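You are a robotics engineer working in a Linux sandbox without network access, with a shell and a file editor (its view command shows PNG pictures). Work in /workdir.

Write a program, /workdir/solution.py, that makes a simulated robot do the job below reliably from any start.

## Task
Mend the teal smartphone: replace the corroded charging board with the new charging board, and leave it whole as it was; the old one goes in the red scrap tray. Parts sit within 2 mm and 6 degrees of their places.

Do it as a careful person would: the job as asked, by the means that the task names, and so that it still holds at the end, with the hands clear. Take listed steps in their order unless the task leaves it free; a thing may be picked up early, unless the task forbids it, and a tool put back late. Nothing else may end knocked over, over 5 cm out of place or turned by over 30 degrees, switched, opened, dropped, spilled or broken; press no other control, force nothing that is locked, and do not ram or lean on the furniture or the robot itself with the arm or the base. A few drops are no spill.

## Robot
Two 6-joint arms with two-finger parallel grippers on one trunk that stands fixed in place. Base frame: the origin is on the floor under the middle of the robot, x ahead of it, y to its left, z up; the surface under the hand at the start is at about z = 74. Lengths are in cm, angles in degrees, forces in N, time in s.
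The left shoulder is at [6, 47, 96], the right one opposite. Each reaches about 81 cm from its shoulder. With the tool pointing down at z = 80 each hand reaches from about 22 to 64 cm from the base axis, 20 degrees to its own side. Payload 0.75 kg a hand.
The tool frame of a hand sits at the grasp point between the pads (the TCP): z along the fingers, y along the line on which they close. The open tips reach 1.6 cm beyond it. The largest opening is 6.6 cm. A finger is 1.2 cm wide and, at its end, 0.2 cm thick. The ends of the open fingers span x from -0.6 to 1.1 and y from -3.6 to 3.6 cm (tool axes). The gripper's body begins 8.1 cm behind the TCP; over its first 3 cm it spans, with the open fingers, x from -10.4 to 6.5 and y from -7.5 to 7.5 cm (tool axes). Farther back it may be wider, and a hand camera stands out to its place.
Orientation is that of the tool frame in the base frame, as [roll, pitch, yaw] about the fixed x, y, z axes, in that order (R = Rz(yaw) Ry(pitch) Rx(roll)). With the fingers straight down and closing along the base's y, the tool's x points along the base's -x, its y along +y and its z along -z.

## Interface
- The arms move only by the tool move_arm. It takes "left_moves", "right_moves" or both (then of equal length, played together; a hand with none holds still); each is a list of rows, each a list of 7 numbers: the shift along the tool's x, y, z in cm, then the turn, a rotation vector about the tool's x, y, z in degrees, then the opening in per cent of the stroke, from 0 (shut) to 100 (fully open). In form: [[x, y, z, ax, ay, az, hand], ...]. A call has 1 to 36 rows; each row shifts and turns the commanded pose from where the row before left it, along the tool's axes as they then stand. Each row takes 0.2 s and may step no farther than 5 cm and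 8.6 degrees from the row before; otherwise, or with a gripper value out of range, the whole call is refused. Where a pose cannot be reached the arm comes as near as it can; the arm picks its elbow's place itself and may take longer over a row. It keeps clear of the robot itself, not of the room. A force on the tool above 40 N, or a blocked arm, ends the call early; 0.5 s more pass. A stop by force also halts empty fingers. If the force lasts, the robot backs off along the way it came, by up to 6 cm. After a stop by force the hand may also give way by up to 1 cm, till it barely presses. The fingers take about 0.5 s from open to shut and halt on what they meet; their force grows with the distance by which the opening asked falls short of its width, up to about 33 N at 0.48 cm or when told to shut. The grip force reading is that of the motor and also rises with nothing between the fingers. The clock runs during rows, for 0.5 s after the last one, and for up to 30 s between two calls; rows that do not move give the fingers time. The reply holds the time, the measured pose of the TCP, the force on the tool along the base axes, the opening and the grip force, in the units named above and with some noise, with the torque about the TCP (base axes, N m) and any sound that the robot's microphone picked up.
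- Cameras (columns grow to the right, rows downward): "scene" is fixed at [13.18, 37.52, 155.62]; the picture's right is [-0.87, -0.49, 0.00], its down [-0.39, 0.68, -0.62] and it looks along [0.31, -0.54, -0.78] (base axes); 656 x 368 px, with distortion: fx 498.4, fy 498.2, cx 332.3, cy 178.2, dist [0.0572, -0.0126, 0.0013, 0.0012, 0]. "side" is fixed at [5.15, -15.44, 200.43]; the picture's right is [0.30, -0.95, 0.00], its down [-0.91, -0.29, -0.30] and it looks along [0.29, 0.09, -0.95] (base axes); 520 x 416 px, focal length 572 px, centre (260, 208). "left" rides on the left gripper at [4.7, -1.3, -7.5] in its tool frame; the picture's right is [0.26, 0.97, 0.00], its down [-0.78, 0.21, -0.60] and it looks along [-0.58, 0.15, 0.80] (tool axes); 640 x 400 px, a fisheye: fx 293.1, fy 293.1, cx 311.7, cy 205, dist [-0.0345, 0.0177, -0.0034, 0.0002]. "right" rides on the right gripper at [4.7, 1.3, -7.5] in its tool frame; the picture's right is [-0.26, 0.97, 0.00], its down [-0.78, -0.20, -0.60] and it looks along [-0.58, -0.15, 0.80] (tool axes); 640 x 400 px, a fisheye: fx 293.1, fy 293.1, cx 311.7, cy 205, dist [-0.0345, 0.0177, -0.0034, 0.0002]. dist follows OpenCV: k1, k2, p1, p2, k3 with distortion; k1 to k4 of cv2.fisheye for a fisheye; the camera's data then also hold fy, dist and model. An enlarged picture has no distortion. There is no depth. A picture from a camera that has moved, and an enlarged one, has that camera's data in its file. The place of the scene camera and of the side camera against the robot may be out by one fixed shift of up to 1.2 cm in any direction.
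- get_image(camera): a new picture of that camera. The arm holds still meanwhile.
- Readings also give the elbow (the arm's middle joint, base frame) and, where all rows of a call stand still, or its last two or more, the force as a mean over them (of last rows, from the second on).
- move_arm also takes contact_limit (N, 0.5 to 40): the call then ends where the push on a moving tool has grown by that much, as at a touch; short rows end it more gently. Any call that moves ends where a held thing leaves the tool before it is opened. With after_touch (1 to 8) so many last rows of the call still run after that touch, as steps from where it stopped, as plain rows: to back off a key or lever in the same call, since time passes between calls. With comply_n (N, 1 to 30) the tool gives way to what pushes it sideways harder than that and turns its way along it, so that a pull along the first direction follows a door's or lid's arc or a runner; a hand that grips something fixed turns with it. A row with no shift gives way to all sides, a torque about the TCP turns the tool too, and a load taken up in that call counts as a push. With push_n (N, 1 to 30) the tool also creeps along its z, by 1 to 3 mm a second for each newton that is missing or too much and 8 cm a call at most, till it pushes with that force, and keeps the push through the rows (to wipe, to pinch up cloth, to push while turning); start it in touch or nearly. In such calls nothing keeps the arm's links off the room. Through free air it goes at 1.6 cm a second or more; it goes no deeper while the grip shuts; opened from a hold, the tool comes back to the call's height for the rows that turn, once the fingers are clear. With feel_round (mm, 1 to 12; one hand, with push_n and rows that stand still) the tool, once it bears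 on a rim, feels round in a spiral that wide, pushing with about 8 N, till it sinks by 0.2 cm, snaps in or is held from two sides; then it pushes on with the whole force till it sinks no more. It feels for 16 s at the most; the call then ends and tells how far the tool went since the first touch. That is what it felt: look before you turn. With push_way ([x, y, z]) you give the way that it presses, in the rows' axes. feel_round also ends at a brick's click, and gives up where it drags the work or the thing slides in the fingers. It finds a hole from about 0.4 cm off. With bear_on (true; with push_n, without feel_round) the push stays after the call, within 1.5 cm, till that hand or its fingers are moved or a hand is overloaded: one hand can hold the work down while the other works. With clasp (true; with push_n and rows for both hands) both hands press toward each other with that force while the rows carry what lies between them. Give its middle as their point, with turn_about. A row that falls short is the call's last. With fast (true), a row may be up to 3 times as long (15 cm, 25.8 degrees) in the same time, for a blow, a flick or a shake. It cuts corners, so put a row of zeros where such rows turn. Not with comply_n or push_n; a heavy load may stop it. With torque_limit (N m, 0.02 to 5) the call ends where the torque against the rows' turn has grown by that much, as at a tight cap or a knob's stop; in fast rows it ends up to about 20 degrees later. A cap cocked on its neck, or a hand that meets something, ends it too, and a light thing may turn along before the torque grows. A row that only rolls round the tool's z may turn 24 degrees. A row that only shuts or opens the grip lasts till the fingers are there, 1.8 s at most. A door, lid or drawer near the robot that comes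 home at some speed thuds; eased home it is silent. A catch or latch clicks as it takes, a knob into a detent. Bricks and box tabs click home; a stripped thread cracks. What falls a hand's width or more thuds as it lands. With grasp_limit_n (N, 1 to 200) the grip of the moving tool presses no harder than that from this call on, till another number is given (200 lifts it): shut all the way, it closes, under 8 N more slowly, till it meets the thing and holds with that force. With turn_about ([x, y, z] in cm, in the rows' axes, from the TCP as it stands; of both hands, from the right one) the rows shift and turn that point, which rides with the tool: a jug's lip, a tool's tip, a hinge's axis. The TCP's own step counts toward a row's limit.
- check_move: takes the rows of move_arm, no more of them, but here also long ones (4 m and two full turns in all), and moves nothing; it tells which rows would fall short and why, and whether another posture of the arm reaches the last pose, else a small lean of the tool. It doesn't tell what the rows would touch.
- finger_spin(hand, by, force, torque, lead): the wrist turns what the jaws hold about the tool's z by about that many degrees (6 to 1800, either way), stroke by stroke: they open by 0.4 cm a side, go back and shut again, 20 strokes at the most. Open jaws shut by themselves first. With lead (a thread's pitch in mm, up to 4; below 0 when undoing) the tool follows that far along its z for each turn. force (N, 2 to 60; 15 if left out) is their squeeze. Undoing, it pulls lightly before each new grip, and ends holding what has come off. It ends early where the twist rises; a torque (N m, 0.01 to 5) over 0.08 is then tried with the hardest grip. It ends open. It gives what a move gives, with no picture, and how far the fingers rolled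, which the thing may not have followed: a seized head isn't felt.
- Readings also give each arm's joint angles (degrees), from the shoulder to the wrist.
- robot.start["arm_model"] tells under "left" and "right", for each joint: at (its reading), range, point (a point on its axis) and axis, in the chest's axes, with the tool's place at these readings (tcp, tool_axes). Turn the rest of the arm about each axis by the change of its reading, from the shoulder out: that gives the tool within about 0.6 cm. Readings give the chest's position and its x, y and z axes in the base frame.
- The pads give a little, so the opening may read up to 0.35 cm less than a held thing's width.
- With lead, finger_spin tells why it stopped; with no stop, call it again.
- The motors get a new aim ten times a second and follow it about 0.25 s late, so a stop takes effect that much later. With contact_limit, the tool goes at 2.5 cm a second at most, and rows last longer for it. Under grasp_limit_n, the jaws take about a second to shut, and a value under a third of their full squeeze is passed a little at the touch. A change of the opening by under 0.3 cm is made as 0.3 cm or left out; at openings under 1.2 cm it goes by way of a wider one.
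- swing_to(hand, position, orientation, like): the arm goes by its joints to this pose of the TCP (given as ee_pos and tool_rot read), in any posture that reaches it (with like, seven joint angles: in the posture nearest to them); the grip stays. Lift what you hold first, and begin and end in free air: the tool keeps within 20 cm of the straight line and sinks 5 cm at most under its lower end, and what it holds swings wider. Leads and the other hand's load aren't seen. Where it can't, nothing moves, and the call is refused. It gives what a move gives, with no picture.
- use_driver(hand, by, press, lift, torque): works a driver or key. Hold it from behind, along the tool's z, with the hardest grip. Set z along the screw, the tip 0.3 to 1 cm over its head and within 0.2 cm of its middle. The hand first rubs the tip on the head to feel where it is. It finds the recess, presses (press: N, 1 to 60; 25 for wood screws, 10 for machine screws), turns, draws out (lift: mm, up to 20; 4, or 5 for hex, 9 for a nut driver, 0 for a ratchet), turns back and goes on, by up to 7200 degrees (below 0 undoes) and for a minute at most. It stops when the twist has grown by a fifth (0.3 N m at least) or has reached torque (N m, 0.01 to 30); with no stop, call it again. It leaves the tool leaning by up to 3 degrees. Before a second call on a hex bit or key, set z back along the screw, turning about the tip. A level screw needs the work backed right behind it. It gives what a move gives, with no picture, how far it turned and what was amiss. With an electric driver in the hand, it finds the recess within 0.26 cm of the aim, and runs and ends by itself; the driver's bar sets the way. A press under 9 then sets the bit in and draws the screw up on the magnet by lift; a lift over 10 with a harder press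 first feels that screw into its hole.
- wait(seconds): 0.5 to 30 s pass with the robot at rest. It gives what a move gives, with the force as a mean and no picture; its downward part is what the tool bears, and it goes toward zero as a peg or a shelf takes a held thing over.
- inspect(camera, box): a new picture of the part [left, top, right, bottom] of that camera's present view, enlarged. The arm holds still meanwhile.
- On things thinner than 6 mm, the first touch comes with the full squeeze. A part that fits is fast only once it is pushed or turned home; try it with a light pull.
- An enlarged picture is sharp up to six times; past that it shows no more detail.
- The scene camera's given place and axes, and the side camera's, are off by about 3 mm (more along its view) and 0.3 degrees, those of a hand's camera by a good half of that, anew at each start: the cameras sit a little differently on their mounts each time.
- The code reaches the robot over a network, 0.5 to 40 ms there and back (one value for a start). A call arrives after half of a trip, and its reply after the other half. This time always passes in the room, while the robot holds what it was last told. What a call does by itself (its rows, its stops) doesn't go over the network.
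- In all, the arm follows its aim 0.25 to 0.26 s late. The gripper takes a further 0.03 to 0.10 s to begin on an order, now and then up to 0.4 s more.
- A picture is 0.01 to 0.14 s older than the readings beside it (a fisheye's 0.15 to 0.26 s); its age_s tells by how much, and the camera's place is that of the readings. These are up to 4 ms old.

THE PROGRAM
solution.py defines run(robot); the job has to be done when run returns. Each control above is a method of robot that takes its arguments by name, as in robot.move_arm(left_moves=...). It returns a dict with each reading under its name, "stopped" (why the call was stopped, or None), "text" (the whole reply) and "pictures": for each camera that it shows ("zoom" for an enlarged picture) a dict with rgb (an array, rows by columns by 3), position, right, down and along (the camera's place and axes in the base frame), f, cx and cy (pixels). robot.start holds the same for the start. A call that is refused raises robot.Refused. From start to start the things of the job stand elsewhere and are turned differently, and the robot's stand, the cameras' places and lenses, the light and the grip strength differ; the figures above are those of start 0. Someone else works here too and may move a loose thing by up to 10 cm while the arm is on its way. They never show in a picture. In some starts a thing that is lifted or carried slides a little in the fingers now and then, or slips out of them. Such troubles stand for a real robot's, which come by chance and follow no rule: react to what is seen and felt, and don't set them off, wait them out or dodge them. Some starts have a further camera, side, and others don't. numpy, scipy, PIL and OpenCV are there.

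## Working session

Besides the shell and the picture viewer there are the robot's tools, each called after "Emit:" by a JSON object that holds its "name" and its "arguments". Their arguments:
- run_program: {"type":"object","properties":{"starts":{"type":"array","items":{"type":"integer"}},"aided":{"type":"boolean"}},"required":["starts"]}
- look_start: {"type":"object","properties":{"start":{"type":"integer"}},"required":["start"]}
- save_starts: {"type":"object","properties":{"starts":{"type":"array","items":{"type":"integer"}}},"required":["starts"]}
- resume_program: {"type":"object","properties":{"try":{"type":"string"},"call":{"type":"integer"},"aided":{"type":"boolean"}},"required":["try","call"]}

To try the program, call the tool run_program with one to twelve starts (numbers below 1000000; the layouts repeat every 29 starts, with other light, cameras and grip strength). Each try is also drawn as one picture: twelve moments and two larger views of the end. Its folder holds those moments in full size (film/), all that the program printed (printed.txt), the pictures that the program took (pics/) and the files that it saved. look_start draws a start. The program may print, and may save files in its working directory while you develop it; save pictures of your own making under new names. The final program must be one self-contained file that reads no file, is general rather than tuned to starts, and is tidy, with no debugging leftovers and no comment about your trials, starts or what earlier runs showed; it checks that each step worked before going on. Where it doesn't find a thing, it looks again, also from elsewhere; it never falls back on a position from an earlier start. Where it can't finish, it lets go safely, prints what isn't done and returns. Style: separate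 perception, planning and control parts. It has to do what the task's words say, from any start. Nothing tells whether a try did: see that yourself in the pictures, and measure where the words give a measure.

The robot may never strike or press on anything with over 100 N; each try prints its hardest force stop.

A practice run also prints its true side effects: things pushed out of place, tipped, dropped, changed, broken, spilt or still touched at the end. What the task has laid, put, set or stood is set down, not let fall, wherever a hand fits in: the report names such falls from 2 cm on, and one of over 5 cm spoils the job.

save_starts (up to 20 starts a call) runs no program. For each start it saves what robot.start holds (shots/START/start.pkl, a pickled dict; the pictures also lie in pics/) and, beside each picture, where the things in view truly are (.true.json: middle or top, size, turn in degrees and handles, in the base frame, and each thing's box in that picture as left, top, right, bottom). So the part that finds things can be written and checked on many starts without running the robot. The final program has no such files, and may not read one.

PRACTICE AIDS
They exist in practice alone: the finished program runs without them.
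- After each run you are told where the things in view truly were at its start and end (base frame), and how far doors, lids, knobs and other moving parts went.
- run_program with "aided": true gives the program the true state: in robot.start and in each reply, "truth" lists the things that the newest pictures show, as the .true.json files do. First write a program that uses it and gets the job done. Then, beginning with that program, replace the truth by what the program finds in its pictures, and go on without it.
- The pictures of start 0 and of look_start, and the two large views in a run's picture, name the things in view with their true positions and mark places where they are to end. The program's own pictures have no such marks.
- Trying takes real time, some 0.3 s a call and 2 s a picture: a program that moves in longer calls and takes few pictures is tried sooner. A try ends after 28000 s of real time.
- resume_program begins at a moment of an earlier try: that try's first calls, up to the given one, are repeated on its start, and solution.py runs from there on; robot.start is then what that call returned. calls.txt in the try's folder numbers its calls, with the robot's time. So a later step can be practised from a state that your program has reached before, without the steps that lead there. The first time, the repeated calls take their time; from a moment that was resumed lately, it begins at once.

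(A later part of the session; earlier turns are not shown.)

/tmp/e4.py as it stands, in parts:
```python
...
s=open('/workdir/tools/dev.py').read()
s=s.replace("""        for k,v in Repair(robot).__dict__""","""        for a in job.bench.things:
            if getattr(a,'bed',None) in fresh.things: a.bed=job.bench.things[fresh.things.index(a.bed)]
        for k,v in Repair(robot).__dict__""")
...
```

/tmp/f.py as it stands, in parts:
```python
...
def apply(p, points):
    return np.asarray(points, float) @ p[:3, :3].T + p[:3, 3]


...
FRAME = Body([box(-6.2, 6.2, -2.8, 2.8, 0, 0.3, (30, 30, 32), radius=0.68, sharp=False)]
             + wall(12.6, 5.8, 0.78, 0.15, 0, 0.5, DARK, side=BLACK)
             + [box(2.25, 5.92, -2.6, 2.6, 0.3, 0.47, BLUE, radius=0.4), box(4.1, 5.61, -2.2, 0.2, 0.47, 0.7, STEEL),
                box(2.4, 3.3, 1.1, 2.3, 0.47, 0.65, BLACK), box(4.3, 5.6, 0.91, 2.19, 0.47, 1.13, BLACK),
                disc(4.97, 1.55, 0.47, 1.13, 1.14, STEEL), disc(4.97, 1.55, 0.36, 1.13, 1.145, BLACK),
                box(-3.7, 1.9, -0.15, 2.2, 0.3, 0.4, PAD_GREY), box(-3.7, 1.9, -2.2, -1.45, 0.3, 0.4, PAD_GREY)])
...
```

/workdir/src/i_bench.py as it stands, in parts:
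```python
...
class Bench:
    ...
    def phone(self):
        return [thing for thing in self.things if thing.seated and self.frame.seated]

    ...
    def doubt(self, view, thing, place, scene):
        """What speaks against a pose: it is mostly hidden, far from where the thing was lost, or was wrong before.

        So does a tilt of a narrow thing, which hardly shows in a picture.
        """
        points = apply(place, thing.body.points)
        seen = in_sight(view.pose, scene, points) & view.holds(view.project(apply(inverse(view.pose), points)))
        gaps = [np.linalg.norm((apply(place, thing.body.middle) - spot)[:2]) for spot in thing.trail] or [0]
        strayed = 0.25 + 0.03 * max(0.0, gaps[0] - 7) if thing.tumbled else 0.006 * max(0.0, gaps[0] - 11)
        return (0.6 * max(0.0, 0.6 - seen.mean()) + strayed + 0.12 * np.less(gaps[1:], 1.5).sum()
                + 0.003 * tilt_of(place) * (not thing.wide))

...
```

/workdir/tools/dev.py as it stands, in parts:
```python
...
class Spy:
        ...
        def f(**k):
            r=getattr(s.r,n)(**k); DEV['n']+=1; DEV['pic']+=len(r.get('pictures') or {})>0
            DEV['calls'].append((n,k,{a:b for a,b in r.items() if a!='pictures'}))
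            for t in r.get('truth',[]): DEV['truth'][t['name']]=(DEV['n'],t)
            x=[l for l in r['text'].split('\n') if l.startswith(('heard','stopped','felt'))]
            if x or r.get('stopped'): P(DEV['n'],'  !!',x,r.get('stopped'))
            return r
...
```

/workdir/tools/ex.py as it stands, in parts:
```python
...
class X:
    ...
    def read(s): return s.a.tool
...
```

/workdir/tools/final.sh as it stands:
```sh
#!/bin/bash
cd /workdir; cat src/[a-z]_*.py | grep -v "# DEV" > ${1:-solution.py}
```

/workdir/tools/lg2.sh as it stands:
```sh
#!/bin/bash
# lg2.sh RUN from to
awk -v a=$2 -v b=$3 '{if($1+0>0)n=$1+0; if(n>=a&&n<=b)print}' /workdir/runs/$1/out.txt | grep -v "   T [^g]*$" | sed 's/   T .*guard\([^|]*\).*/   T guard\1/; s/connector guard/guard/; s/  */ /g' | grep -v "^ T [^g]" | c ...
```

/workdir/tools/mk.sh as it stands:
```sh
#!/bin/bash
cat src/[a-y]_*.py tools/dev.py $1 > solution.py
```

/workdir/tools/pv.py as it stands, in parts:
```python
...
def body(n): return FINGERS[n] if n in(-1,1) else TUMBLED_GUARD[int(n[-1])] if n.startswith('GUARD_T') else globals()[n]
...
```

```bash
cd /workdir; cat src/l_repair.py src/z_run.py; cat tools/dev.py
```

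```text
TRIES = 7


class Repair(Handling):
    """The steps of the job.  Each goes on from the state that it finds, so it can be tried again."""

    failures = 0

    def steps(self):
        bench = self.bench
        return ([("look over the bench", self.survey, ())]
                + [(f"take out the {part.name}", self.take_out, (part,)) for part in bench.stack[::-1]]
                + [("put the corroded board in the scrap tray", self.scrap, (bench.old,))]
                + [(f"fit the {part.name}", self.install, (part,)) for part in [bench.new, *bench.stack]])

    def survey(self):
        bench = self.bench
        for arm in self.arms:
            arm.stand_aside()
        holder, views = find_holder({name: self.robot.get_image(camera=name)["pictures"][name]
                                     for name in self.robot.start["pictures"]})
        self.hands = sorted((Hand(arm, holder) for arm in self.arms), key=lambda hand: hand.distance(np.zeros(3)))
        main = self.active = self.hands[0]
        close_views = self.orient(main)
        if not close_views:
            raise Trouble(f"the {main.side} hand's camera does not find the holder")
        for view in close_views + views:
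            self.space.add(view)
        for thing, lift in ((bench.mat, 0.0), (bench.tray, 0.0), (bench.new, PEDESTAL)):
            score, place = bench.sight(main, close_views + views, thing, lift)
            log("survey", thing.name, score, place)  # DEV
            thing.place = place if score > 0.35 else None
            if score < 0.55 and thing is not bench.mat:
                self.search(thing)
        bench.pad.place = bench.new.place.copy()
        self.hands.sort(key=lambda hand: hand.distance(np.zeros(3)) + 0.15 * hand.distance(bench.new.middle))
        self.reserve_spots()

    def reserve_spots(self):
        bench, main, grip = self.bench, self.hands[0], self.bench.new.grips[0]
        tray_hand = tray_plan(bench.tray, bench.old, self.hands)[0]
        if tray_hand is not main or lean_for(main, grip, [bench.new.place])[1] > 1.5:
            self.reserve(bench.new, [(hand, grip.hold(15)) for hand in self.hands])
        for part in sorted(bench.stack, key=lambda part: -np.prod((part.body.high - part.body.low)[:2])):
            self.reserve(part, [(main, part.grip.hold(lean_for(main, part.grip, [part.place])[0]))])

    def reserve(self, part, reachers):
        """Set a place on the bench aside for a part, if there is one that the (hand, hold) pairs reach."""
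        self.space.spots.pop(part, None)
        for margin in (0.5, 0.1):
            place = self.space.find(part, self.bench.known(), reachers, np.array([-10.0, 0.0]), margin)
            if place is not None:
                self.space.spots[part] = place
                log("spot", part.name, apply(place, part.body.middle), yaw_of(place), len(reachers))  # DEV
                return place
        return None

    def spot_for(self, part, reachers):
        """A place on the bench for a part, if need be one set aside for another part or seen to be taken before."""
        for relent in (lambda: None, self.space.spots.clear, lambda: self.space.blocked.fill(0)):
            relent()
            if self.reserve(part, reachers) is not None:
                return self.space.spots[part]
        raise Trouble(f"there is no room on the bench for the {part.name}")

    def park(self, part, others=()):
        """Set a held part down on the bare bench, where its own hand and the other (hand, hold) pairs reach it."""
        hand, grip, place = part.hand, part.grip, self.space.spots.get(part)
        tilt = grip.last_lean - part.lean if grip.last_lean else 0
        reachers = [(hand, grip.hold(part.lean + tilt / 2)), *others]
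        if tilt:
            reachers.append((hand, pose(turn([0, 0, grip.yaw]) @ [-2.5, 0, 0]) @ grip.hold(grip.last_lean)))
        for attempt in range(6):
            if attempt or place is None or any(one.stretch(place @ hold) > REACH + 1 for one, hold in reachers):
                place = self.spot_for(part, reachers)
            if self.spot_is_clear(hand, part, place, tilt / 2):
                if tilt:
                    return self.tip_over(part, place, tilt)
                if self.set_down(part, place, 0.55 + 0.15 * attempt):
                    return
                self.space.block(grid_over(footprint(part, place, 0)))
        raise Trouble(f"no bare place is to be found for the {part.name}")

    def find(self, part):
        """Make sure where a part is that was lost or could not be taken from the holder, and that it lies face up."""
        if part.misses and part.over_holder and not (part.lost or part.hand or part.seated and part.presses):
            part.lost = not self.pinpoint(part)
        for _ in range(6):
            if part.lost:
                self.search(part)
                if part.over_holder:
                    self.pinpoint(part)
            if not part.tumbled:
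                return
            if not part.hand:
                self.take(part, [], [])
            self.park(part)
        raise Trouble(f"the {part.name} does not come to lie face up")

    def pinpoint(self, part):
        hand = min(self.hands, key=lambda hand: hand.distance(part.middle) + 3 * (hand is not self.active))
        self.use(hand)
        found = self.locate(hand, part)
        part.seated = part.seated and (self.misfit(part) < [0.18, 0.15]).all()
        return found

    def take(self, part, takers, goals):
        """Pick a part up; if it lies awkwardly on the bench, slide it free first."""
        cost, plan = grip_plan(self.bench, part, self.hands, takers, goals)
        awkward = cost > 18 and apply(part.place, part.base())[:, 2].min() < BENCH + 0.3
        way = awkward and drag_plan(self.bench, self.space, part, self.hands)
        if way:
            self.drag(part, *way)
            cost, plan = grip_plan(self.bench, part, self.hands, takers, goals)
        if plan is None:
            part.lost = True
            raise Trouble(f"the {part.name} lies out of reach")
        self.pick(part, *plan)

    def bring(self, part, takers, goals):
        """Get a part into one of the hands that can take it to these poses, if need be by way of the bench."""
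        grip = part.grips[0]
        for _ in range(3):
            if not part.hand:
                self.take(part, takers, goals)
            in_reach = all(part.hand.stretch(goal @ part.hold) < REACH + 2 for goal in goals)
            if part.hand in takers and part.grip is grip and in_reach:
                return
            hand = min(takers, key=lambda hand: lean_for(hand, grip, goals)[1] + (hand is not self.hands[0]))
            self.park(part, [(hand, grip.hold(max(15, lean_for(hand, grip, goals)[0])))])
        raise Trouble(f"neither hand can bring the {part.name} to its place")

    def take_out(self, part):
        self.find(part)
        if not part.hand and part.over_holder:
            self.take(part, self.hands, [])
        if part.hand:
            self.park(part)

    def scrap(self, part):
        bench, tray = self.bench, self.bench.tray
        if tray.lost:
            self.search(tray)
        self.find(part)
        outline = apply(inverse(tray.place) @ part.place, part.base())[:, :2]
        if not part.hand and (np.abs(outline) < TRAY.high[:2]).all():
            return
        hand, place, lean = tray_plan(tray, part, self.hands)
        if bench.new in self.space.spots:
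            self.space.spots[part] = self.space.spots[bench.new]
        self.bring(part, [hand], [])
        self.space.spots.pop(part, None)
        tip = self.tip_for(part, place, lean - part.lean)
        tip[2, 3] = self.cruise(part)
        hand.travel(tip, tip[2, 3])
        view = hand.look(apply(tray.place, tray.corners(1.0)))
        if not bench.measure(hand, view, tray, 1.5, 8, 0.3, 1.0) or bench.resembles(hand, view, tray) < 0.3:
            tray.lost = True
            raise Trouble("the scrap tray is not where it was")
        tray.place = pose([*tray.place[:2, 3], 0], yaw=yaw_of(tray.place))
        _, place, lean = tray_plan(tray, part, [hand])
        if not self.set_down(part, place, 0.55 + 0.2 * self.failures, lean - part.lean):
            raise Trouble("the corroded board does not come down on the tray's floor")

    def install(self, part):
        if part.hand:
            self.park(part)
        self.find(part)
        if part.bed and part.refusals > 1:
            self.take_out(part)
            part.refusals = 0
            self.is_seated(self.active, part.bed, 0.12)
        if part.bed and not part.bed.seated:
            self.install(part.bed)
        self.bring(part, self.hands, [self.bench.seat(part)])
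        self.space.spots.pop(part, None)
        hand, snaps = part.hand, part.hand.arm.snaps
        self.seat(part)
        if not self.is_seated(hand, part, 0.095 + 0.02 * min(self.failures, 4)):
            part.refusals += 1
            raise Trouble(f"the {part.name} did not drop into its seat")
        for point in 2 * list(part.presses):
            if hand.arm.snaps <= snaps:
                self.press(hand, part, point)
        if part.presses and hand.arm.snaps <= snaps:
            part.seated, part.refusals = False, 2
            raise Trouble(f"the {part.name} did not snap home")

    # ---- when a step goes wrong

    def tend_frame(self):
        """Put the phone's frame back into the holder, if a part has pulled it out."""
        frame = self.bench.frame
        if not frame.seated and self.bench.held_by(self.active) in (None, frame):
            if not frame.hand and self.is_seated(self.active, frame, 0.13):
                self.press(self.active, frame, *frame.presses)
            else:
                self.install(frame)

    def attempt(self, step, *arguments):
        for self.failures in range(TRIES):
            try:
                if self.failures:
                    self.recover()
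                self.tend_frame()
                return step(*arguments)
            except Trouble as trouble:
                log("TROUBLE", trouble)  # DEV
                if self.failures == TRIES - 1:
                    raise
                print(f"Trying again: {trouble}.")

    def recover(self):
        """Bring the working hand to a safe height, and note whether it has lost what it held."""
        hand = self.active
        if hand is None:
            return
        part = self.bench.held_by(hand)
        if part and not self.grips(hand, part):
            part.place, part.hand, part.lost = part.pose, None, True
            part = None
        hand.arm.stopped, hand.arm.offset = None, np.zeros(6)
        if not part and hand.arm.gap > 0.3 and hand.arm.opening == 0:
            hand.grip(hand.arm.gap + 0.8)
        hand.rise(max(0.0, self.cruise(part) - hand.tip[2, 3]), pace=0.4)

    def finish(self):
        """Set down what is still held, and take the hands clear."""
        if self.active is None:
            return
        for action in (self.recover, self.unload, lambda: self.retire(self.active)):
            try:
                action()
            except (Trouble, self.robot.Refused) as trouble:
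                print(f"While letting go: {trouble}.")

    def unload(self):
        """Park a held part, or else lower it where it was taken from till it rests there."""
        hand = self.active
        part = self.bench.held_by(hand)
        if part is None:
            return
        try:
            self.park(part)
        except Trouble:
            self.recover()
            if part.hand:
                hand.travel(raised(self.tip_for(part, part.place), 0.8), self.cruise(part))
                hand.touch()
                self.let_go(hand, part, part.play)


def run(robot):
    repair = Repair(robot)
    steps = repair.steps()
    try:
        while steps:
            _, step, arguments = steps[0]
            repair.attempt(step, *arguments)
            steps.pop(0)
    except Exception as trouble:
        print(f"Stopped: {trouble}.")
        print("Not done: " + "; ".join(name for name, _, _ in steps) + ".")
    else:
        print("The new charging board is in, the phone is closed, and the old board lies in the scrap tray.")
    repair.finish()
import pickle,json,os,time,traceback
np.set_printoptions(precision=2,suppress=True,linewidth=220)
DEV={'n':0,'pic':0,'fits':[],'calls':[],'truth':{},'origin':None}
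def P(*a):
    with open('out.txt','a') as f: print(*a,file=f)
def log(*a):
    out=[]
    for x in a:
        if isinstance(x,Hand):
            T=x.tip;x=f"| {x.side[0]} tip {T[:3,3]} F {x.arm.force.round(0)} gap {x.arm.gap} off {(x.arm.chain.solve(x.arm.aim,x.arm.joints)-x.arm.joints)[1:3].round(1)}"
        elif isinstance(x,np.ndarray) and x.shape==(4,4): x=f"{x[:3,3]} yaw {yaw_of(x):.1f}"
        elif isinstance(x,float): x=round(x,2)
        out.append(x)
    if out[0]=='   misfit':
        t=open('out.txt').read();open('out.txt','w').write(t[:-1]+' ~ '+str(out[1])+'\n');return
    P(DEV['n'],*out)
class Spy:
    def __init__(s,robot): s.r=robot; s.start=robot.start; s.Refused=robot.Refused
    def __getattr__(s,n):
        def f(**k):
            r=getattr(s.r,n)(**k); DEV['n']+=1; DEV['pic']+=len(r.get('pictures') or {})>0
            DEV['calls'].append((n,k,{a:b for a,b in r.items() if a!='pictures'}))
            for t in r.get('truth',[]): DEV['truth'][t['name']]=(DEV['n'],t)
            x=[l for l in r['text'].split('\n') if l.startswith(('heard','stopped','felt'))]
            if x or r.get('stopped'): P(DEV['n'],'  !!',x,r.get('stopped'))
            return r
        return f
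def _names(L):
    g={id(v):k for k,v in globals().items() if isinstance(v,Body)};g.update({id(FINGERS[k]):k for k in(-1,1)});g.update({id(b):f'GUARD_T{k}' for k,b in enumerate(TUMBLED_GUARD)})
    return [(g.get(id(b),'?'),p.copy()) for b,p in L]
_fit=fit
def fit(view,movers,others,vague,pivot,spread,reach=0.3,twist=0.0,riders=()):
    t=time.process_time();r=_fit(view,movers,others,vague,pivot,spread,reach,twist,riders)
    m=_names(movers);d=step_of(inverse(pivot)@r.motion@pivot)
    DEV['fits'].append(dict(call=DEV['n'],pose=view.pose.copy(),movers=m,others=_names(others),vague=_names([*riders,*vague]),pivot=pivot.copy(),spread=spread,reach=reach,twist=twist,motion=r.motion,support=r.support,count=r.count))
    if reach<0.75 and reach!=0.1 and twist!=6 and r.support<(0.5 if m[0][0] in('HOLDER','FRAME') else 0.62) and DEV['n']>4: P(DEV['n'],f'    fit#{len(DEV["fits"])-1}',m[0][0],f'r{reach:.1f} {r.support:.2f}/{r.count}',d[:3],d[3:].round(1),f'{time.process_time()-t:.1f}s')
    return r
_follow=Arm.follow
def follow(self,path,rest=0,learn=0.5,**o):
    q,off=self.joints.copy(),self.offset.copy();_follow(self,path,rest,learn,**o)
    DEV.setdefault('moves',[]).append(dict(n=DEV['n'],side=self.side,q=q,path=np.array(path),got=self.joints.copy(),off=off,aim=self.chain.solve(self.aim,self.joints),rest=rest,learn=learn,F=self.force,z=self.tool[2,3],hr=np.linalg.norm((apply(self.tool,self.chain.wrist)-self.chain.shoulder)[:2])))
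Arm.follow=follow
class Pk(pickle.Pickler):
    def persistent_id(s,o):
        if isinstance(o,Spy): return 'ROBOT'
        if isinstance(o,Body): return _names([(o,np.eye(4))])[0][0]
        if isinstance(o,type) and o.__name__ in('Repair','Bench','Hand','Arm','Chain','View','Thing','Part','Grip','FreeSpace'): return o.__name__
class Upk(pickle.Unpickler):
    def persistent_load(s,k): return s.robot if k=='ROBOT' else TUMBLED_GUARD[int(k[-1])] if str(k).startswith('GUARD_T') else globals()[k]
SHORT={'white battery':'battery','square loudspeaker':'spk','charging coil':'coil','amber link cable':'cable','connector guard':'guard','corroded charging board':'old','teal back cover':'cover','new charging board':'new','smartphone frame':'frame','red scrap tray':'tray'}
SEEN={}
def truth():
    o=[]
    for n,(c,t) in DEV['truth'].items():
        if n in SHORT and c>=DEV['n']-1:
            if DEV['origin'] is None and n=='smartphone frame': DEV['origin']=np.array([*t['centre'][:2],75.4])
            if DEV['origin'] is not None: 
                x=f"{SHORT[n]} {','.join('%g'%v for v in (np.array(t['centre'])-DEV['origin']).round(1)+0)} y{t['yaw']+90:.0f} t{t['tilt']} z{t['foot_top_z'][0]-75.4:.1f}"
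                if SEEN.get(n)!=x: o.append(x)
                SEEN[n]=x
    if o: P('   T',' | '.join(o))
def inject(job,cfg,robot):
    """practice only: let go of carried parts at random, to exercise the recovery"""
    rng=np.random.default_rng(int(abs(robot.start['left_ee_pos'][0]*1000+robot.start['right_ee_pos'][1]*77))+cfg.get('seed',0));done=set();_travel=Hand.travel
    def travel(self,tip,floor):
        part=job.bench.held_by(self)
        if part and np.linalg.norm((tip-self.tip)[:2,3])>3 and len(done)<cfg.get('most',4) and part.name not in done and rng.random()<cfg['slip']*cfg.get('weights',{}).get(part.name,1):
            done.add(part.name)
            if self.tip[2,3]<floor-0.4: self.rise(floor-self.tip[2,3])
            path=self.arm.line(self.tool_for(raised(tip,max(0,floor-tip[2,3]))),2.0);k=int(rng.integers(0,max(1,len(path)-1)))
            if k: self.arm.follow(path[:k],learn=0.0)
            self.arm.opening=min(100.,100*(part.grip.width+0.5)/STROKE);self.arm.follow(path[k:k+3],learn=0.0);self.grip(0,self.squeeze)
            raise Trouble(f'INJECTED slip of the {part.name}')
        return _travel(self,tip,floor)
    if cfg.get('slip'): Hand.travel=travel
    if cfg.get('hook'): exec(open('/workdir/tools/'+cfg['hook']).read(),{**globals(),'job':job})
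def run(robot):
    cfg=json.load(open('/workdir/dev.json'));robot=Spy(robot);first=0
    if cfg.get('resume') and robot.start['time_s']>1:
        u=Upk(open('/workdir/runs/'+cfg['resume'],'rb'));u.robot=robot;job,first,DEV['n'],DEV['origin']=u.load()
        fresh=Bench();job.bench.frame.__class__=Part
        for a,b in zip(job.bench.things,fresh.things):
            for k,v in b.__dict__.items():
                if k not in('place','hand','in_hand','seated','lost','lean') or k not in a.__dict__: a.__dict__[k]=v
        for a in job.bench.things: a.__dict__.pop('grips',None)
        if not hasattr(job.bench,'mat'): job.bench.mat=fresh.mat;job.bench.things.append(fresh.mat)
        for a in job.bench.things:
            if getattr(a,'bed',None) in fresh.things: a.bed=job.bench.things[fresh.things.index(a.bed)]
        for k,v in Repair(robot).__dict__.items(): job.__dict__.setdefault(k,v)
        for h in job.hands:
            if not hasattr(h.arm,"snaps"): h.arm.snaps=0;h.arm.offset=h.arm.offset+[0,0.6,0,0,0,0]
    else: job=Repair(robot)
    t0=time.time();inject(job,cfg,robot)
    try:
        for i,(name,step,args) in enumerate(job.steps()):
            if i<first: continue
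            if i>=cfg.get('stop',99): break
            Pk(open(f's{i}.pkl','wb')).dump((job,i,DEV['n'],DEV['origin']))
            P('=====',i,name,'call',DEV['n'],f'real {time.time()-t0:.0f} cpu {time.process_time():.0f}')
            job.attempt(step,*args) if hasattr(job,'attempt') else step(*args)
            truth()
        Pk(open(f's{i}.pkl' if i>=cfg.get('stop',99) else 'end.pkl','wb')).dump((job,i,DEV['n'],DEV['origin']))
        P('END call',DEV['n'],f'real {time.time()-t0:.0f}')
        if hasattr(job,'finish') and 'stop' not in cfg: job.finish()
    except Exception as e:
        P('FAILED',traceback.format_exc()[-900:]);print('FAILED',repr(e));truth()
        if hasattr(job,'finish') and 'stop' not in cfg: job.finish()
    finally:
        pickle.dump(DEV,open('dev.pkl','wb'))
```

```bash
cd /workdir; tools/mk.sh; tools/final.sh /tmp/f.py; python3 tools/names.py /tmp/f.py | grep -v "unused local"; awk 'length>120' /tmp/f.py; cat tools/hook_tumble.py; cat dev.json
```

```text
unused globals ['run', 'STOP_GREY', 'finger']
attrs never read set()
long lines 0 max 120
import json
_cfg=json.load(open('/workdir/dev.json'));_G=Hand.travel.__globals__;_G['TRIES']=_cfg.get('tries',4)
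_rng=np.random.default_rng(int(abs(job.robot.start['left_ee_pos'][0]*1000+job.robot.start['right_ee_pos'][1]*77))+_cfg.get('seed',0))
_NAME={'connector guard':'connector guard','loudspeaker':'square loudspeaker'}
def _truth(part):
    c,t=DEV['truth'][_NAME[part.name]];return np.array(t['centre'])-DEV['origin'],t['yaw']+90,t['tilt'],c
def _drop(self,part):
    hand,B=part.hand,self.bench
    for _ in range(300):
        k,s=[(0,-1),(0,-1),(1,1),(1,-1)][_rng.integers(4)];p=np.array([_rng.uniform(-8,0),_rng.uniform(-4,4),0])
        p[k]=s*(HOLDER.high[k]+_rng.uniform(-0.15,0.45))
        tip=pose([*p[:2],0],yaw=_rng.uniform(-12,12)+90*_rng.integers(-1,2)*(_rng.random()<.3))@pose(-part.middle*[1,1,0],np.eye(3))@hand.tip
        if _rng.random()<0.25: tip=pose(np.r_[_rng.uniform(-17,-10),_rng.uniform(-12,16),0],attitude(90*_rng.integers(-1,2)+_rng.uniform(-20,20),_rng.uniform(35,50)))
        tip[2,3]=self.cruise(part)+_rng.uniform(0,0.8)
        if hand.stretch(tip)<REACH: break
    hand.rise(max(0,tip[2,3]-hand.tip[2,3]));path=hand.arm.line(hand.tool_for(tip),2.0)
    if len(path)>1: hand.arm.follow(path[:-1],learn=0.0)
    hand.arm.opening=min(100.,100*(part.grip.width+0.5)/STROKE);hand.arm.follow(path[-1:],learn=0.0,rest=2);hand.grip(0,hand.squeeze)
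    self.recover()
_att=Repair.attempt
def attempt(self,step,*a):
    part=a[0] if a else None
    if part is None or part.name!=_cfg.get('part','connector guard'): return _att(self,step,*a)
    for cycle in range(_cfg.get('cycles',6)):
        try: _att(self,lambda:self.bring(part,self.hands,[]))
        except Trouble as t: P('CYCLE no pick',t);return
        _drop(self,part);self.robot.get_image(camera=self.active.side);first=_truth(part);n=DEV['n']
        if first[3]==n and first[2]<4 and first[0][2]<-0.8:
            part.place=pose(first[0],yaw=first[1])@pose(-part.body.middle);part.lost=False;P('CYCLE skip');continue
        try: _att(self,step,*a);out='done'
        except Trouble as t: out='GAVE UP';self.recover()
        last=_truth(part)
        P('CYCLE',out,'from',first[0].round(1),first[1:3],'fresh' if first[3]==n else 'stale','to',last[0].round(1),last[1:3],'err',(part.middle-last[0]).round(1),'calls',n,DEV['n']-n)
        if out!='done' or last[2]>30: return
Repair.attempt=attempt
{"stop":4,"hook":"hook_tumble.py","cycles":7}
```

Emit:
{"name": "run_program", "arguments": {"starts": [2085,2086,2087,2088,2089,2090], "aided": true}}

```text
start 2085: the program ran to its end; ended at 672 s after 450 calls; force stops 2, the hardest at 46 N; side effects: none; picture: runs/066_start2085/film.png
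truly, at the start (base frame, cm): new charging board middle [38.0, 8.0, 75.3], turned -90.0 degrees; smartphone frame middle [43.8, -4.5, 76.0], turned -90.0 degrees; teal back cover middle [43.8, -4.5, 76.3], turned -90.0 degrees; scrap top [48.5, 9.5, 74.4], turned -90.0 degrees; red scrap tray middle [48.5, 9.5, 75.1], turned -90.0 degrees; display module middle [40.5, -31.2, 75.3], turned -90.0 degrees; earpiece capsule middle [40.5, -37.3, 75.3], turned -90.0 degrees; round loudspeaker middle [51.0, -31.2, 75.4], turned -90.0 degrees; smartphone leaflet middle [67.2, -4.7, 87.3], turned -92.0 degrees; white torch lamp middle [40.5, -42.0, 75.4], turned -90.0 degrees; grey chassis middle [53.0, -39.0, 75.7], turned -90.0 degrees
truly, at the end (base frame, cm): new charging board middle [38.0, 8.0, 75.3], turned -90.0 degrees; white battery middle [42.9, -4.6, 76.0], turned -90.0 degrees; square loudspeaker middle [38.8, -3.0, 76.2], turned -90.0 degrees; charging coil middle [29.2, 4.0, 74.3], turned 0.0 degrees; smartphone frame middle [43.8, -4.5, 76.0], turned -90.0 degrees; amber link cable middle [42.8, -5.3, 75.9], turned -90.0 degrees; connector guard middle [37.8, -11.0, 74.4], turned -46.0 degrees; teal back cover middle [29.2, -12.2, 74.5], turned 0.0 degrees; corroded charging board middle [38.8, -4.5, 75.9], turned -90.0 degrees; scrap top [48.5, 9.5, 74.4], turned -90.0 degrees; display module middle [40.5, -31.2, 75.3], turned -90.0 degrees; round loudspeaker middle [51.0, -31.2, 75.4], turned -90.0 degrees; red scrap tray middle [48.5, 9.5, 75.1], turned -90.0 degrees; earpiece capsule middle [40.5, -37.3, 75.3], turned -90.0 degrees; smartphone leaflet middle [67.2, -4.7, 87.3], turned -92.0 degrees; grey chassis middle [53.0, -39.0, 75.7], turned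 -90.0 degrees
Trying again: the fingers do not come down beside the connector guard.
Trying again: the right arm stopped in row 3 (right hand): the force on the tool passed its limit at 46 N (the readings are from after the stop); the commanded pose is now the measured one.
Trying again: the fingers do not come down beside the connector guard.
Trying again: the fingers do not come down beside the connector guard.

start 2086: the program ran to its end; ended at 707 s after 471 calls; force stops 0; side effects: none; picture: runs/066_start2086/film.png
truly, at the start (base frame, cm): new charging board middle [43.0, 8.0, 75.3], turned -90.0 degrees; smartphone frame middle [48.8, -4.5, 76.0], turned -90.0 degrees; teal back cover middle [48.8, -4.5, 76.3], turned -90.0 degrees; scrap top [53.5, 9.5, 74.4], turned -90.0 degrees; display module middle [45.5, -31.2, 75.3], turned -90.0 degrees; red scrap tray middle [53.5, 9.5, 75.1], turned -90.0 degrees; earpiece capsule middle [45.5, -37.3, 75.3], turned -90.0 degrees; round loudspeaker middle [56.0, -31.2, 75.4], turned -90.0 degrees; grey chassis middle [58.0, -39.0, 75.7], turned -90.0 degrees; rubber keypad middle [45.5, -48.0, 75.4], turned -90.0 degrees; smartphone leaflet middle [74.5, -8.6, 87.3], turned -84.0 degrees; front housing middle [58.0, -48.0, 75.6], turned -90.0 degrees
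truly, at the end (base frame, cm): new charging board middle [43.0, 8.0, 75.3], turned -90.0 degrees; white battery middle [47.9, -4.5, 76.0], turned -90.0 degrees; square loudspeaker middle [43.8, -3.0, 76.2], turned -90.0 degrees; charging coil middle [36.7, -16.0, 74.3], turned -91.0 degrees; smartphone frame middle [48.8, -4.5, 76.0], turned -90.0 degrees; amber link cable middle [47.8, -5.3, 75.9], turned -90.0 degrees; connector guard middle [36.8, -6.0, 75.1], turned -179.0 degrees; teal back cover middle [31.6, -8.0, 74.5], turned -92.0 degrees; corroded charging board middle [43.8, -4.5, 75.9], turned -90.0 degrees; scrap top [53.5, 9.5, 74.4], turned -90.0 degrees; red scrap tray middle [53.5, 9.5, 75.1], turned -90.0 degrees; display module middle [45.5, -31.2, 75.3], turned -90.0 degrees; round loudspeaker middle [56.0, -31.2, 75.4], turned -90.0 degrees; earpiece capsule middle [45.5, -37.3, 75.3], turned -90.0 degrees; smartphone leaflet middle [74.5, -8.6, 87.3], turned -84.0 degrees; white torch lamp middle [45.5, -42.0, 75.4], turned -90.0 degrees
Trying again: the connector guard is not where it was.

start 2087: the program ran to its end; ended at 904 s after 525 calls; force stops 0; side effects: none; picture: runs/066_start2087/film.png
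truly, at the start (base frame, cm): new charging board middle [38.0, 8.0, 75.3], turned -90.0 degrees; smartphone frame middle [43.8, -4.5, 76.0], turned -90.0 degrees; teal back cover middle [43.8, -4.5, 76.3], turned -90.0 degrees; scrap top [49.6, 5.0, 74.4], turned -179.0 degrees; display module middle [40.5, -31.2, 75.3], turned -90.0 degrees; red scrap tray middle [49.6, 5.0, 75.1], turned -179.0 degrees; earpiece capsule middle [40.5, -37.3, 75.3], turned -90.0 degrees; round loudspeaker middle [51.0, -31.2, 75.4], turned -90.0 degrees; white torch lamp middle [40.5, -42.0, 75.4], turned -90.0 degrees; grey chassis middle [53.0, -39.0, 75.7], turned -90.0 degrees; rubber keypad middle [40.5, -48.0, 75.4], turned -90.0 degrees; smartphone leaflet middle [72.6, -7.3, 87.3], turned -80.0 degrees; front housing middle [53.0, -48.0, 75.6], turned -90.0 degrees
truly, at the end (base frame, cm): new charging board middle [38.0, 8.0, 75.3], turned -90.0 degrees; white battery middle [42.9, -4.5, 76.0], turned -90.0 degrees; square loudspeaker middle [38.8, -3.0, 76.2], turned -90.0 degrees; charging coil middle [30.4, 4.1, 74.3], turned -1.0 degrees; smartphone frame middle [43.8, -4.5, 76.0], turned -90.0 degrees; amber link cable middle [42.8, -5.3, 75.9], turned -90.0 degrees; connector guard middle [29.4, -23.5, 74.2], turned -90.0 degrees; teal back cover middle [29.2, -12.5, 74.5], turned 0.0 degrees; corroded charging board middle [38.8, -4.5, 75.9], turned -90.0 degrees; scrap top [49.6, 5.0, 74.4], turned -179.0 degrees; display module middle [40.5, -31.2, 75.3], turned -90.0 degrees; earpiece capsule middle [40.5, -37.3, 75.3], turned -90.0 degrees; round loudspeaker middle [51.0, -31.2, 75.4], turned -90.0 degrees; rubber keypad middle [40.5, -48.0, 75.4],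 turned -90.0 degrees; grey chassis middle [53.0, -39.0, 75.7], turned -90.0 degrees; red scrap tray middle [49.6, 5.0, 75.1], turned -179.0 degrees

start 2088: the program ran to its end; ended at 240 s after 165 calls; force stops 0; side effects: none; picture: runs/066_start2088/film.png
truly, at the start (base frame, cm): new charging board middle [43.0, 8.0, 75.3], turned -90.0 degrees; smartphone frame middle [48.8, -4.5, 76.0], turned -90.0 degrees; teal back cover middle [48.8, -4.5, 76.3], turned -90.0 degrees; scrap top [34.6, -7.0, 74.4], turned -84.0 degrees; red scrap tray middle [34.6, -7.0, 75.1], turned -84.0 degrees; display module middle [45.5, -31.2, 75.3], turned -90.0 degrees; earpiece capsule middle [45.5, -37.3, 75.3], turned -90.0 degrees; round loudspeaker middle [56.0, -31.2, 75.4], turned -90.0 degrees; white torch lamp middle [45.5, -42.0, 75.4], turned -90.0 degrees; smartphone leaflet middle [72.4, -6.9, 87.3], turned -93.0 degrees
truly, at the end (base frame, cm): new charging board middle [43.0, 8.0, 75.3], turned -90.0 degrees; white battery middle [47.9, -4.5, 76.0], turned -90.0 degrees; square loudspeaker middle [43.8, -3.0, 76.2], turned -90.0 degrees; charging coil middle [37.7, -30.7, 74.3], turned -90.0 degrees; smartphone frame middle [48.8, -4.5, 76.0], turned -90.0 degrees; amber link cable middle [47.8, -5.3, 75.9], turned -90.0 degrees; connector guard middle [35.1, -6.6, 74.6], turned 173.0 degrees; teal back cover middle [32.3, -22.9, 74.5], turned -90.0 degrees; corroded charging board middle [43.8, -4.5, 75.9], turned -90.0 degrees; scrap top [34.6, -7.0, 74.4], turned -84.0 degrees; red scrap tray middle [34.6, -7.0, 75.1], turned -84.0 degrees; display module middle [45.5, -31.2, 75.3], turned -90.0 degrees; smartphone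 leaflet middle [72.4, -6.9, 87.3], turned -93.0 degrees; round loudspeaker middle [56.0, -31.2, 75.4], turned -90.0 degrees; earpiece capsule middle [45.5, -37.3, 75.3], turned -90.0 degrees; white torch lamp middle [45.5, -42.0, 75.4], turned -90.0 degrees

start 2089: the program ran to its end; ended at 585 s after 436 calls; force stops 0; side effects: none; picture: runs/066_start2089/film.png
truly, at the start (base frame, cm): new charging board middle [38.0, 18.0, 75.3], turned -90.0 degrees; smartphone frame middle [43.8, 5.5, 76.0], turned -90.0 degrees; teal back cover middle [43.8, 5.5, 76.3], turned -90.0 degrees; scrap top [48.5, 19.5, 74.4], turned -90.0 degrees; red scrap tray middle [48.5, 19.5, 75.1], turned -90.0 degrees; display module middle [40.5, -21.2, 75.3], turned -90.0 degrees; earpiece capsule middle [40.5, -27.3, 75.3], turned -90.0 degrees; smartphone leaflet middle [71.0, 5.8, 87.3], turned -89.0 degrees; round loudspeaker middle [51.0, -21.2, 75.4], turned -90.0 degrees
truly, at the end (base frame, cm): new charging board middle [38.0, 18.0, 75.3], turned -90.0 degrees; white battery middle [42.9, 5.5, 76.0], turned -90.0 degrees; square loudspeaker middle [38.8, 7.1, 76.2], turned -90.0 degrees; charging coil middle [28.8, -3.6, 74.3], turned 0.0 degrees; smartphone frame middle [43.8, 5.5, 76.0], turned -90.0 degrees; amber link cable middle [42.8, 4.7, 75.9], turned -90.0 degrees; connector guard middle [38.6, 11.8, 74.2], turned -7.0 degrees; teal back cover middle [29.3, 5.4, 74.5], turned 0.0 degrees; corroded charging board middle [38.8, 5.5, 75.9], turned -90.0 degrees; scrap top [48.5, 19.5, 74.4], turned -90.0 degrees; red scrap tray middle [48.5, 19.5, 75.1], turned -90.0 degrees; rubber keypad middle [40.5, -38.0, 75.4],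 turned -90.0 degrees; white torch lamp middle [40.5, -32.0, 75.4], turned -90.0 degrees; earpiece capsule middle [40.5, -27.3, 75.3], turned -90.0 degrees; display module middle [40.5, -21.2, 75.3], turned -90.0 degrees; front housing middle [53.0, -38.0, 75.6], turned -90.0 degrees

start 2090: the program ran to its end; ended at 1083 s after 526 calls; force stops 0; side effects: none; picture: runs/066_start2090/film.png
truly, at the start (base frame, cm): new charging board middle [38.0, 13.0, 75.3], turned -90.0 degrees; smartphone frame middle [43.8, 0.5, 76.0], turned -90.0 degrees; teal back cover middle [43.8, 0.5, 76.3], turned -90.0 degrees; scrap top [48.5, 14.5, 74.4], turned -90.0 degrees; red scrap tray middle [48.5, 14.5, 75.1], turned -90.0 degrees; display module middle [40.5, -26.2, 75.3], turned -90.0 degrees; smartphone leaflet middle [72.2, -1.3, 87.3], turned -91.0 degrees; earpiece capsule middle [40.5, -32.3, 75.3], turned -90.0 degrees; round loudspeaker middle [51.0, -26.2, 75.4], turned -90.0 degrees
truly, at the end (base frame, cm): new charging board middle [38.0, 13.0, 75.3], turned -90.0 degrees; white battery middle [42.9, 0.5, 76.0], turned -90.0 degrees; square loudspeaker middle [38.9, 2.0, 76.3], turned -96.0 degrees; charging coil middle [32.0, 18.2, 74.3], turned -90.0 degrees; smartphone frame middle [43.8, 0.5, 76.0], turned -90.0 degrees; amber link cable middle [42.8, -0.3, 75.9], turned -90.0 degrees; connector guard middle [29.3, 6.6, 74.7], turned 103.0 degrees; teal back cover middle [28.5, -0.4, 74.5], turned -175.0 degrees; corroded charging board middle [38.8, 0.5, 75.9], turned -90.0 degrees; scrap top [48.5, 14.5, 74.4], turned -90.0 degrees; red scrap tray middle [48.5, 14.5, 75.1], turned -90.0 degrees; smartphone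 leaflet middle [72.2, -1.3, 87.3], turned -91.0 degrees; round loudspeaker middle [51.0, -26.2, 75.4], turned -90.0 degrees; display module middle [40.5, -26.2, 75.3], turned -90.0 degrees; earpiece capsule middle [40.5, -32.3, 75.3], turned -90.0 degrees; grey chassis middle [53.0, -34.0, 75.7], turned -90.0 degrees
Trying again: the fingers do not come down beside the connector guard.
Trying again: the fingers did not close well on the connector guard.
Trying again: the connector guard is not where it was.
Trying again: the fingers did not close well on the connector guard.
```

```bash
cd /workdir; grep -E "CYCLE|TROUBLE|FAILED" runs/066_*/out.txt | cut -c1-230
```

```text
runs/066_start2085/out.txt:CYCLE skip
runs/066_start2085/out.txt:CYCLE skip
runs/066_start2085/out.txt:173 TROUBLE the fingers do not come down beside the connector guard
runs/066_start2085/out.txt:CYCLE skip
runs/066_start2085/out.txt:CYCLE done from [-9.8  1.6 -1.2] (10.0, 180) fresh to [-10.7 -22.8  -1.2] (181.0, 0) err [-0.2  0.   0. ] calls 252 71
runs/066_start2085/out.txt:389 TROUBLE the right arm stopped in row 3 (right hand): the force on the tool passed its limit at 46 N (the readings are from after the stop); the commanded pose is now the measured one
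runs/066_start2085/out.txt:410 TROUBLE the fingers do not come down beside the connector guard
runs/066_start2085/out.txt:431 TROUBLE the fingers do not come down beside the connector guard
runs/066_start2085/out.txt:449 TROUBLE the right arm stopped in row 3 (right hand): the force on the tool passed its limit at 42 N (the readings are from after the stop); the commanded pose is now the measured one
runs/066_start2085/out.txt:CYCLE GAVE UP from [-6.  -6.5 -1. ] (44.0, 170) fresh to [-6.  -6.5 -1. ] (44.0, 170) err [ 0.2  0.3 -0.2] calls 346 104
runs/066_start2086/out.txt:CYCLE done from [-8.1 -2.   0.2] (16.0, 0) fresh to [-21.9   3.2  -1.2] (89.0, 0) err [ 0.2 -0.   0. ] calls 93 42
runs/066_start2086/out.txt:CYCLE skip
runs/066_start2086/out.txt:CYCLE done from [-12.5  10.9  -1.2] (124.0, 180) fresh to [-11.8 -19.6  -1.2] (88.0, 0) err [0.  0.1 0. ] calls 212 52
runs/066_start2086/out.txt:CYCLE done from [-11.1  -2.3  -0.3] (165.0, 5) fresh to [-11.1  -2.3  -0.3] (165.0, 5) err [-0.   0.1  0. ] calls 286 6
runs/066_start2086/out.txt:CYCLE skip
runs/066_start2086/out.txt:349 TROUBLE the connector guard is not where it was
runs/066_start2086/out.txt:CYCLE done from [-9.3 -3.1 -1.2] (268.0, 180) fresh to [-11.7 -19.4  -1.2] (269.0, 0) err [-0.1 -0.  -0.1] calls 372 71
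runs/066_start2086/out.txt:CYCLE done from [-12.   -1.5  -0.3] (-89.0, 4) fresh to [-12.   -1.5  -0.3] (-89.0, 4) err [0.  0.1 0.2] calls 465 6
runs/066_start2087/out.txt:CYCLE done from [-12.1   4.7  -1.2] (248.0, 180) fresh to [-14.3 -20.   -1.2] (270.0, 0) err [-0.  0.  0.] calls 107 43
runs/066_start2087/out.txt:CYCLE done from [-9.3  0.1 -1.2] (92.0, 180) fresh to [-12.3  15.3  -1.2] (0.0, 0) err [0.  0.1 0.1] calls 173 50
runs/066_start2087/out.txt:CYCLE done from [-14.    6.7  -0.7] (74.0, 180) fresh to [-14.3 -19.9  -1.2] (90.0, 0) err [-0.  0.  0.] calls 247 42
runs/066_start2087/out.txt:CYCLE done from [-19.    0.6  -0.4] (238.0, 90) fresh to [-14.1 -19.8  -1.2] (180.0, 0) err [-0.1 -0.   0. ] calls 312 72
runs/066_start2087/out.txt:CYCLE skip
runs/066_start2087/out.txt:CYCLE skip
runs/066_start2087/out.txt:CYCLE done from [-16.8   5.2  -1.2] (189.0, 180) fresh to [-14.4 -19.   -1.2] (0.0, 0) err [-0.  0. -0.] calls 481 44
runs/066_start2088/out.txt:CYCLE done from [-7.2 -0.1  0.6] (-4.0, 0) fresh to [-22.6  -4.2  -1.2] (90.0, 0) err [-0.1  0.   0.1] calls 95 43
runs/066_start2088/out.txt:CYCLE done from [-13.7  -2.1  -0.8] (263.0, 180) fresh to [-13.7  -2.1  -0.8] (263.0, 180) err [ 0.  -0.  -0.2] calls 159 6
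runs/066_start2089/out.txt:CYCLE done from [-6.7 -2.8  0.6] (-2.0, 27) fresh to [-17.1   9.4  -1.2] (91.0, 0) err [-0.2 -0.2  0. ] calls 100 45
runs/066_start2089/out.txt:CYCLE skip
runs/066_start2089/out.txt:CYCLE done from [-9.9  1.  -1.2] (119.0, 180) fresh to [-11.3  20.8  -1.2] (87.0, 0) err [-0.  -0.1  0. ] calls 189 76
runs/066_start2089/out.txt:CYCLE skip
runs/066_start2089/out.txt:CYCLE skip
runs/066_start2089/out.txt:CYCLE skip
runs/066_start2089/out.txt:CYCLE skip
runs/066_start2090/out.txt:CYCLE done from [-6.7  2.8  0.5] (-5.0, 18) fresh to [-15.8  18.7  -1.2] (90.0, 0) err [ 0.2 -0.1  0.2] calls 99 50
runs/066_start2090/out.txt:CYCLE skip
runs/066_start2090/out.txt:278 TROUBLE the fingers do not come down beside the connector guard
runs/066_start2090/out.txt:CYCLE done from [-10.2   5.1  -1.2] (115.0, 180) fresh to [-6.4 20.5 -1.2] (95.0, 0) err [-0.1 -0.1 -0.1] calls 195 125
runs/066_start2090/out.txt:418 TROUBLE the fingers did not close well on the connector guard
runs/066_start2090/out.txt:423 TROUBLE the connector guard is not where it was
runs/066_start2090/out.txt:503 TROUBLE the fingers did not close well on the connector guard
runs/066_start2090/out.txt:525 TROUBLE the fingers did not close well on the connector guard
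runs/066_start2090/out.txt:CYCLE GAVE UP from [-14.5   6.1  -0.7] (193.0, 33) fresh to [-14.5   6.1  -0.7] (193.0, 33) err [18.8 -7.1  1.7] calls 342 184
```

```bash
cd /workdir; tools/lg2.sh 066_start2090 335 530 | cut -c1-200 | head -90
```

```text
335 lift 0.45 [0.01 0.02 0.46]
336 lift 1.0 [0.02 0.01 1.01]
379 search guard 0.37 [ 4.36 -1.4 0.9 ] None 0.24 [ 4.44 -1.37 0.9 ] 0.94 0.35
379 search guard 0.37 [ 4.36 -1.4 0.9 ] 0 0.5 [ 4.41 -1.37 0.9 ] 1.06 0.8
381 search guard 0.3 [ -2.47 -28.55 -1.2 ] None 0.22 [ -2.45 -28.62 -1.2 ] -8.85 0.23
 T guard -14.5,6.1,-0.7 y193 t33 z-1.4
400 resembles guard 0.35
406 fit#4434 GUARD_T0 r0.3 0.57/74 [0.15 0.08 0.01] [-0. 0. -0.1] 0.0s
406 resembles guard 0.26
406 pick guard 0.65 [ 0.14 0.09 -0.73] | l tip [ 4.89 -0.83 2. ] F [ 2. -2. 2.] gap 3.2 off [0.1 0.4]
410 fit#4438 GUARD_T0 r0.3 0.52/79 [ 0.01 -0.01 0.03] [-0. 0. -0.1] 0.0s
410 fit#4439 GUARD_T0 r0.3 0.52/79 [ 0.01 -0.01 0.03] [-0. 0.1 -0.1] 0.0s
410 resembles guard 0.24
410 pick guard 0.65 [-0.07 -0.07 -0.68] | l tip [ 5.07 -0.64 1.98] F [-17. 15. 4.] gap 3.2 off [0.2 0.4]
413 touch -0.38 | l tip [ 5.04 -0.67 0.75] F [-19. 18. 14.] gap 3.24 off [1.4 0.5]
416 fit#4442 GUARD_T0 r0.3 0.42/53 [-0.2 0.07 -0. ] [ 0. 0. -0.1] 0.0s
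416 eased 0.06 [ 0.02 -0.01 0.38] | l tip [ 5.06 -0.73 0.82] F [-1. -1. -3.] gap 3.2 off [-1.3 0.5]
417 grip -30 3 1.4 [0.13 0.09 0.2 ] | l tip [ 4.96 -0.85 1. ] F [11. -9. -3.] gap 0.0 off [-1. 0.3]
418 TROUBLE the fingers did not close well on the guard
423 resembles guard 0.44
423 close up -0.82 [ 0.46 0.92 -2.2 ] yaw 150.0 0.0
423 TROUBLE the guard is not where it was
459 search guard 0.27 [ -2.46 -28.52 -1.2 ] None 0.23 [ -2.33 -28.57 -1.24] 0.08 0.19
461 search guard 0.24 [ 4.39 -1.39 0.9 ] 0 0.34 [ 4.41 -1.37 0.9 ] 1.22 0.8
478 resembles guard 0.65
482 fit#6026 GUARD_T0 r0.3 0.52/66 [-0.28 0.17 -0.01] [-0. -0. 0.1] 0.0s
482 fit#6027 GUARD_T0 r0.3 0.52/66 [-0.27 0.16 -0.07] [-0.3 -0.5 0. ] 0.0s
482 resembles guard 0.37
482 pick guard 0.65 [ 0.32 0.21 -0.69] | l tip [ 4.68 -1.45 1.87] F [ 3. -6. 4.] gap 3.2 off [0.1 0.9]
486 resembles guard 0.7
486 pick guard 0.65 [-0.19 0.05 -0.7 ] | l tip [ 4.45 -1.31 1.83] F [ 19. -30. -8.] gap 3.2 off [-2.4 0.7]
488 touch -0.01 | l tip [ 4.69 -1.13 0.96] F [-3. 4. 8.] gap 3.2 off [0.8 1. ]
491 fit#6033 GUARD_T0 r0.3 0.38/95 [-0.27 0.06 -0. ] [-0. -0. 0.1] 0.0s
491 fit#6034 GUARD_T0 r0.3 0.46/81 [-0.26 0.04 -0.07] [-0.2 -0.4 0.1] 0.0s
494 resembles guard 0.46
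498 touch 0.14 | l tip [ 4.41 -0.98 0.96] F [-6. 11. 9.] gap 3.19 off [1. 0.6]
501 eased 0.04 [-0.22 0.07 0.12] | l tip [ 4.41 -0.97 1. ] F [ 11. -18. -4.] gap 3.19 off [-1.5 0.7]
502 grip -30 7 1.4 [-0.31 0.19 0.06] | l tip [ 4.32 -1.08 1.05] F [ 10. -18. -6.] gap 0.0 off [-1.4 0.5]
503 TROUBLE the fingers did not close well on the guard
509 resembles guard 0.6
513 resembles guard 0.78
513 pick guard 0.65 [ 0.25 -0.3 -0.65] | r tip [ 3.91 -1.06 1.85] F [-4. -3. 2.] gap 3.2 off [0.3 0.2]
516 resembles guard 0.78
516 pick guard 0.65 [ 0.03 -0.09 -0.55] | r tip [ 4.17 -1.26 1.8 ] F [12. 11. -6.] gap 3.2 off [-1.6 0.4]
519 touch -0.81 | r tip [ 4.07 -1.46 0.27] F [-5. -6. 12.] gap 3.2 off [1.3 0.3]
523 eased 0.86 [-0.07 0.03 0.12] | r tip [ 4.3 -1.37 1.13] F [10. 9. -4.] gap 3.2 off [-1.3 0.1]
524 grip -30 1 1.4 [-0.11 0.06 0.12] | r tip [ 4.33 -1.41 1.14] F [ 2. 2. -4.] gap 0.0 off [-1.3 0.3]
525 TROUBLE the fingers did not close well on the guard
CYCLE GAVE UP from [-14.5 6.1 -0.7] (193.0, 33) fresh to [-14.5 6.1 -0.7] (193.0, 33) err [18.8 -7.1 1.7] calls 342 184
END call 526 real 1799
```

```bash
cd /workdir; python3 - <<'E'
p='src/i_bench.py';s=open(p).read()
old='''        So does a tilt of a narrow thing, which hardly shows in a picture.
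        """
        points = apply(place, thing.body.points)
'''
new='''        So does a tilt of a narrow thing, which hardly shows in a picture, and a blank plate among those of the phone.
        """
        points = apply(place, thing.body.points)
        if thing.tumbled and (np.abs(points.mean(0)[:2]) < FRAME.high[:2]).all():
            return 1.0
'''
assert old in s
open(p,'w').write(s.replace(old,new))
E
echo '{}' > dev.json; tools/mk.sh; tools/final.sh /tmp/f.py; awk 'length>120' /tmp/f.py; python3 -c "import ast;ast.parse(open('/tmp/f.py').read())"; cat tools/sm.sh; cat tools/ok.py | head -40
```

```text
#!/bin/bash
# sm.sh RUN : summary of a batch
for d in /workdir/runs/$1_*; do echo "== $(basename $d)"; grep "TROUBLE\|FAILED\|thud\|Error" $d/out.txt | sed 's/  */ /g;s/; the commanded.*//;s/(the readings.*//' | cut -c1-150; done
python3 /workdir/tools/ok.py $1 | grep -v ' ok$'
"""ok.py RUN : last truth of each try"""
import pickle,glob,sys,numpy as np
G={'new charging board':(-5,0,75.9),'white battery':(-.9,0,76.0),'square loudspeaker':(-5,1.55,76.2),'charging coil':(-.8,0,76.2),'amber link cable':(-1,-.8,75.9),'connector guard':(-5,-.55,76.4),'teal back cover':(0,0,76.3)}
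for d in sorted(glob.glob('/workdir/runs/'+sys.argv[1]+'_*')):
    D=pickle.load(open(d+'/dev.pkl','rb'));o=np.r_[D['origin'][:2],0]
    bad=[f"{n} {(np.array(D['truth'][n][1]['centre'])-o-g).round(2)}" for n,g in G.items() if n in D['truth'] and (np.abs(np.array(D['truth'][n][1]['centre'])-o-g)>[.16,.16,.06]).any()]
    print(d[-8:],D['n'],bad or 'ok')
```

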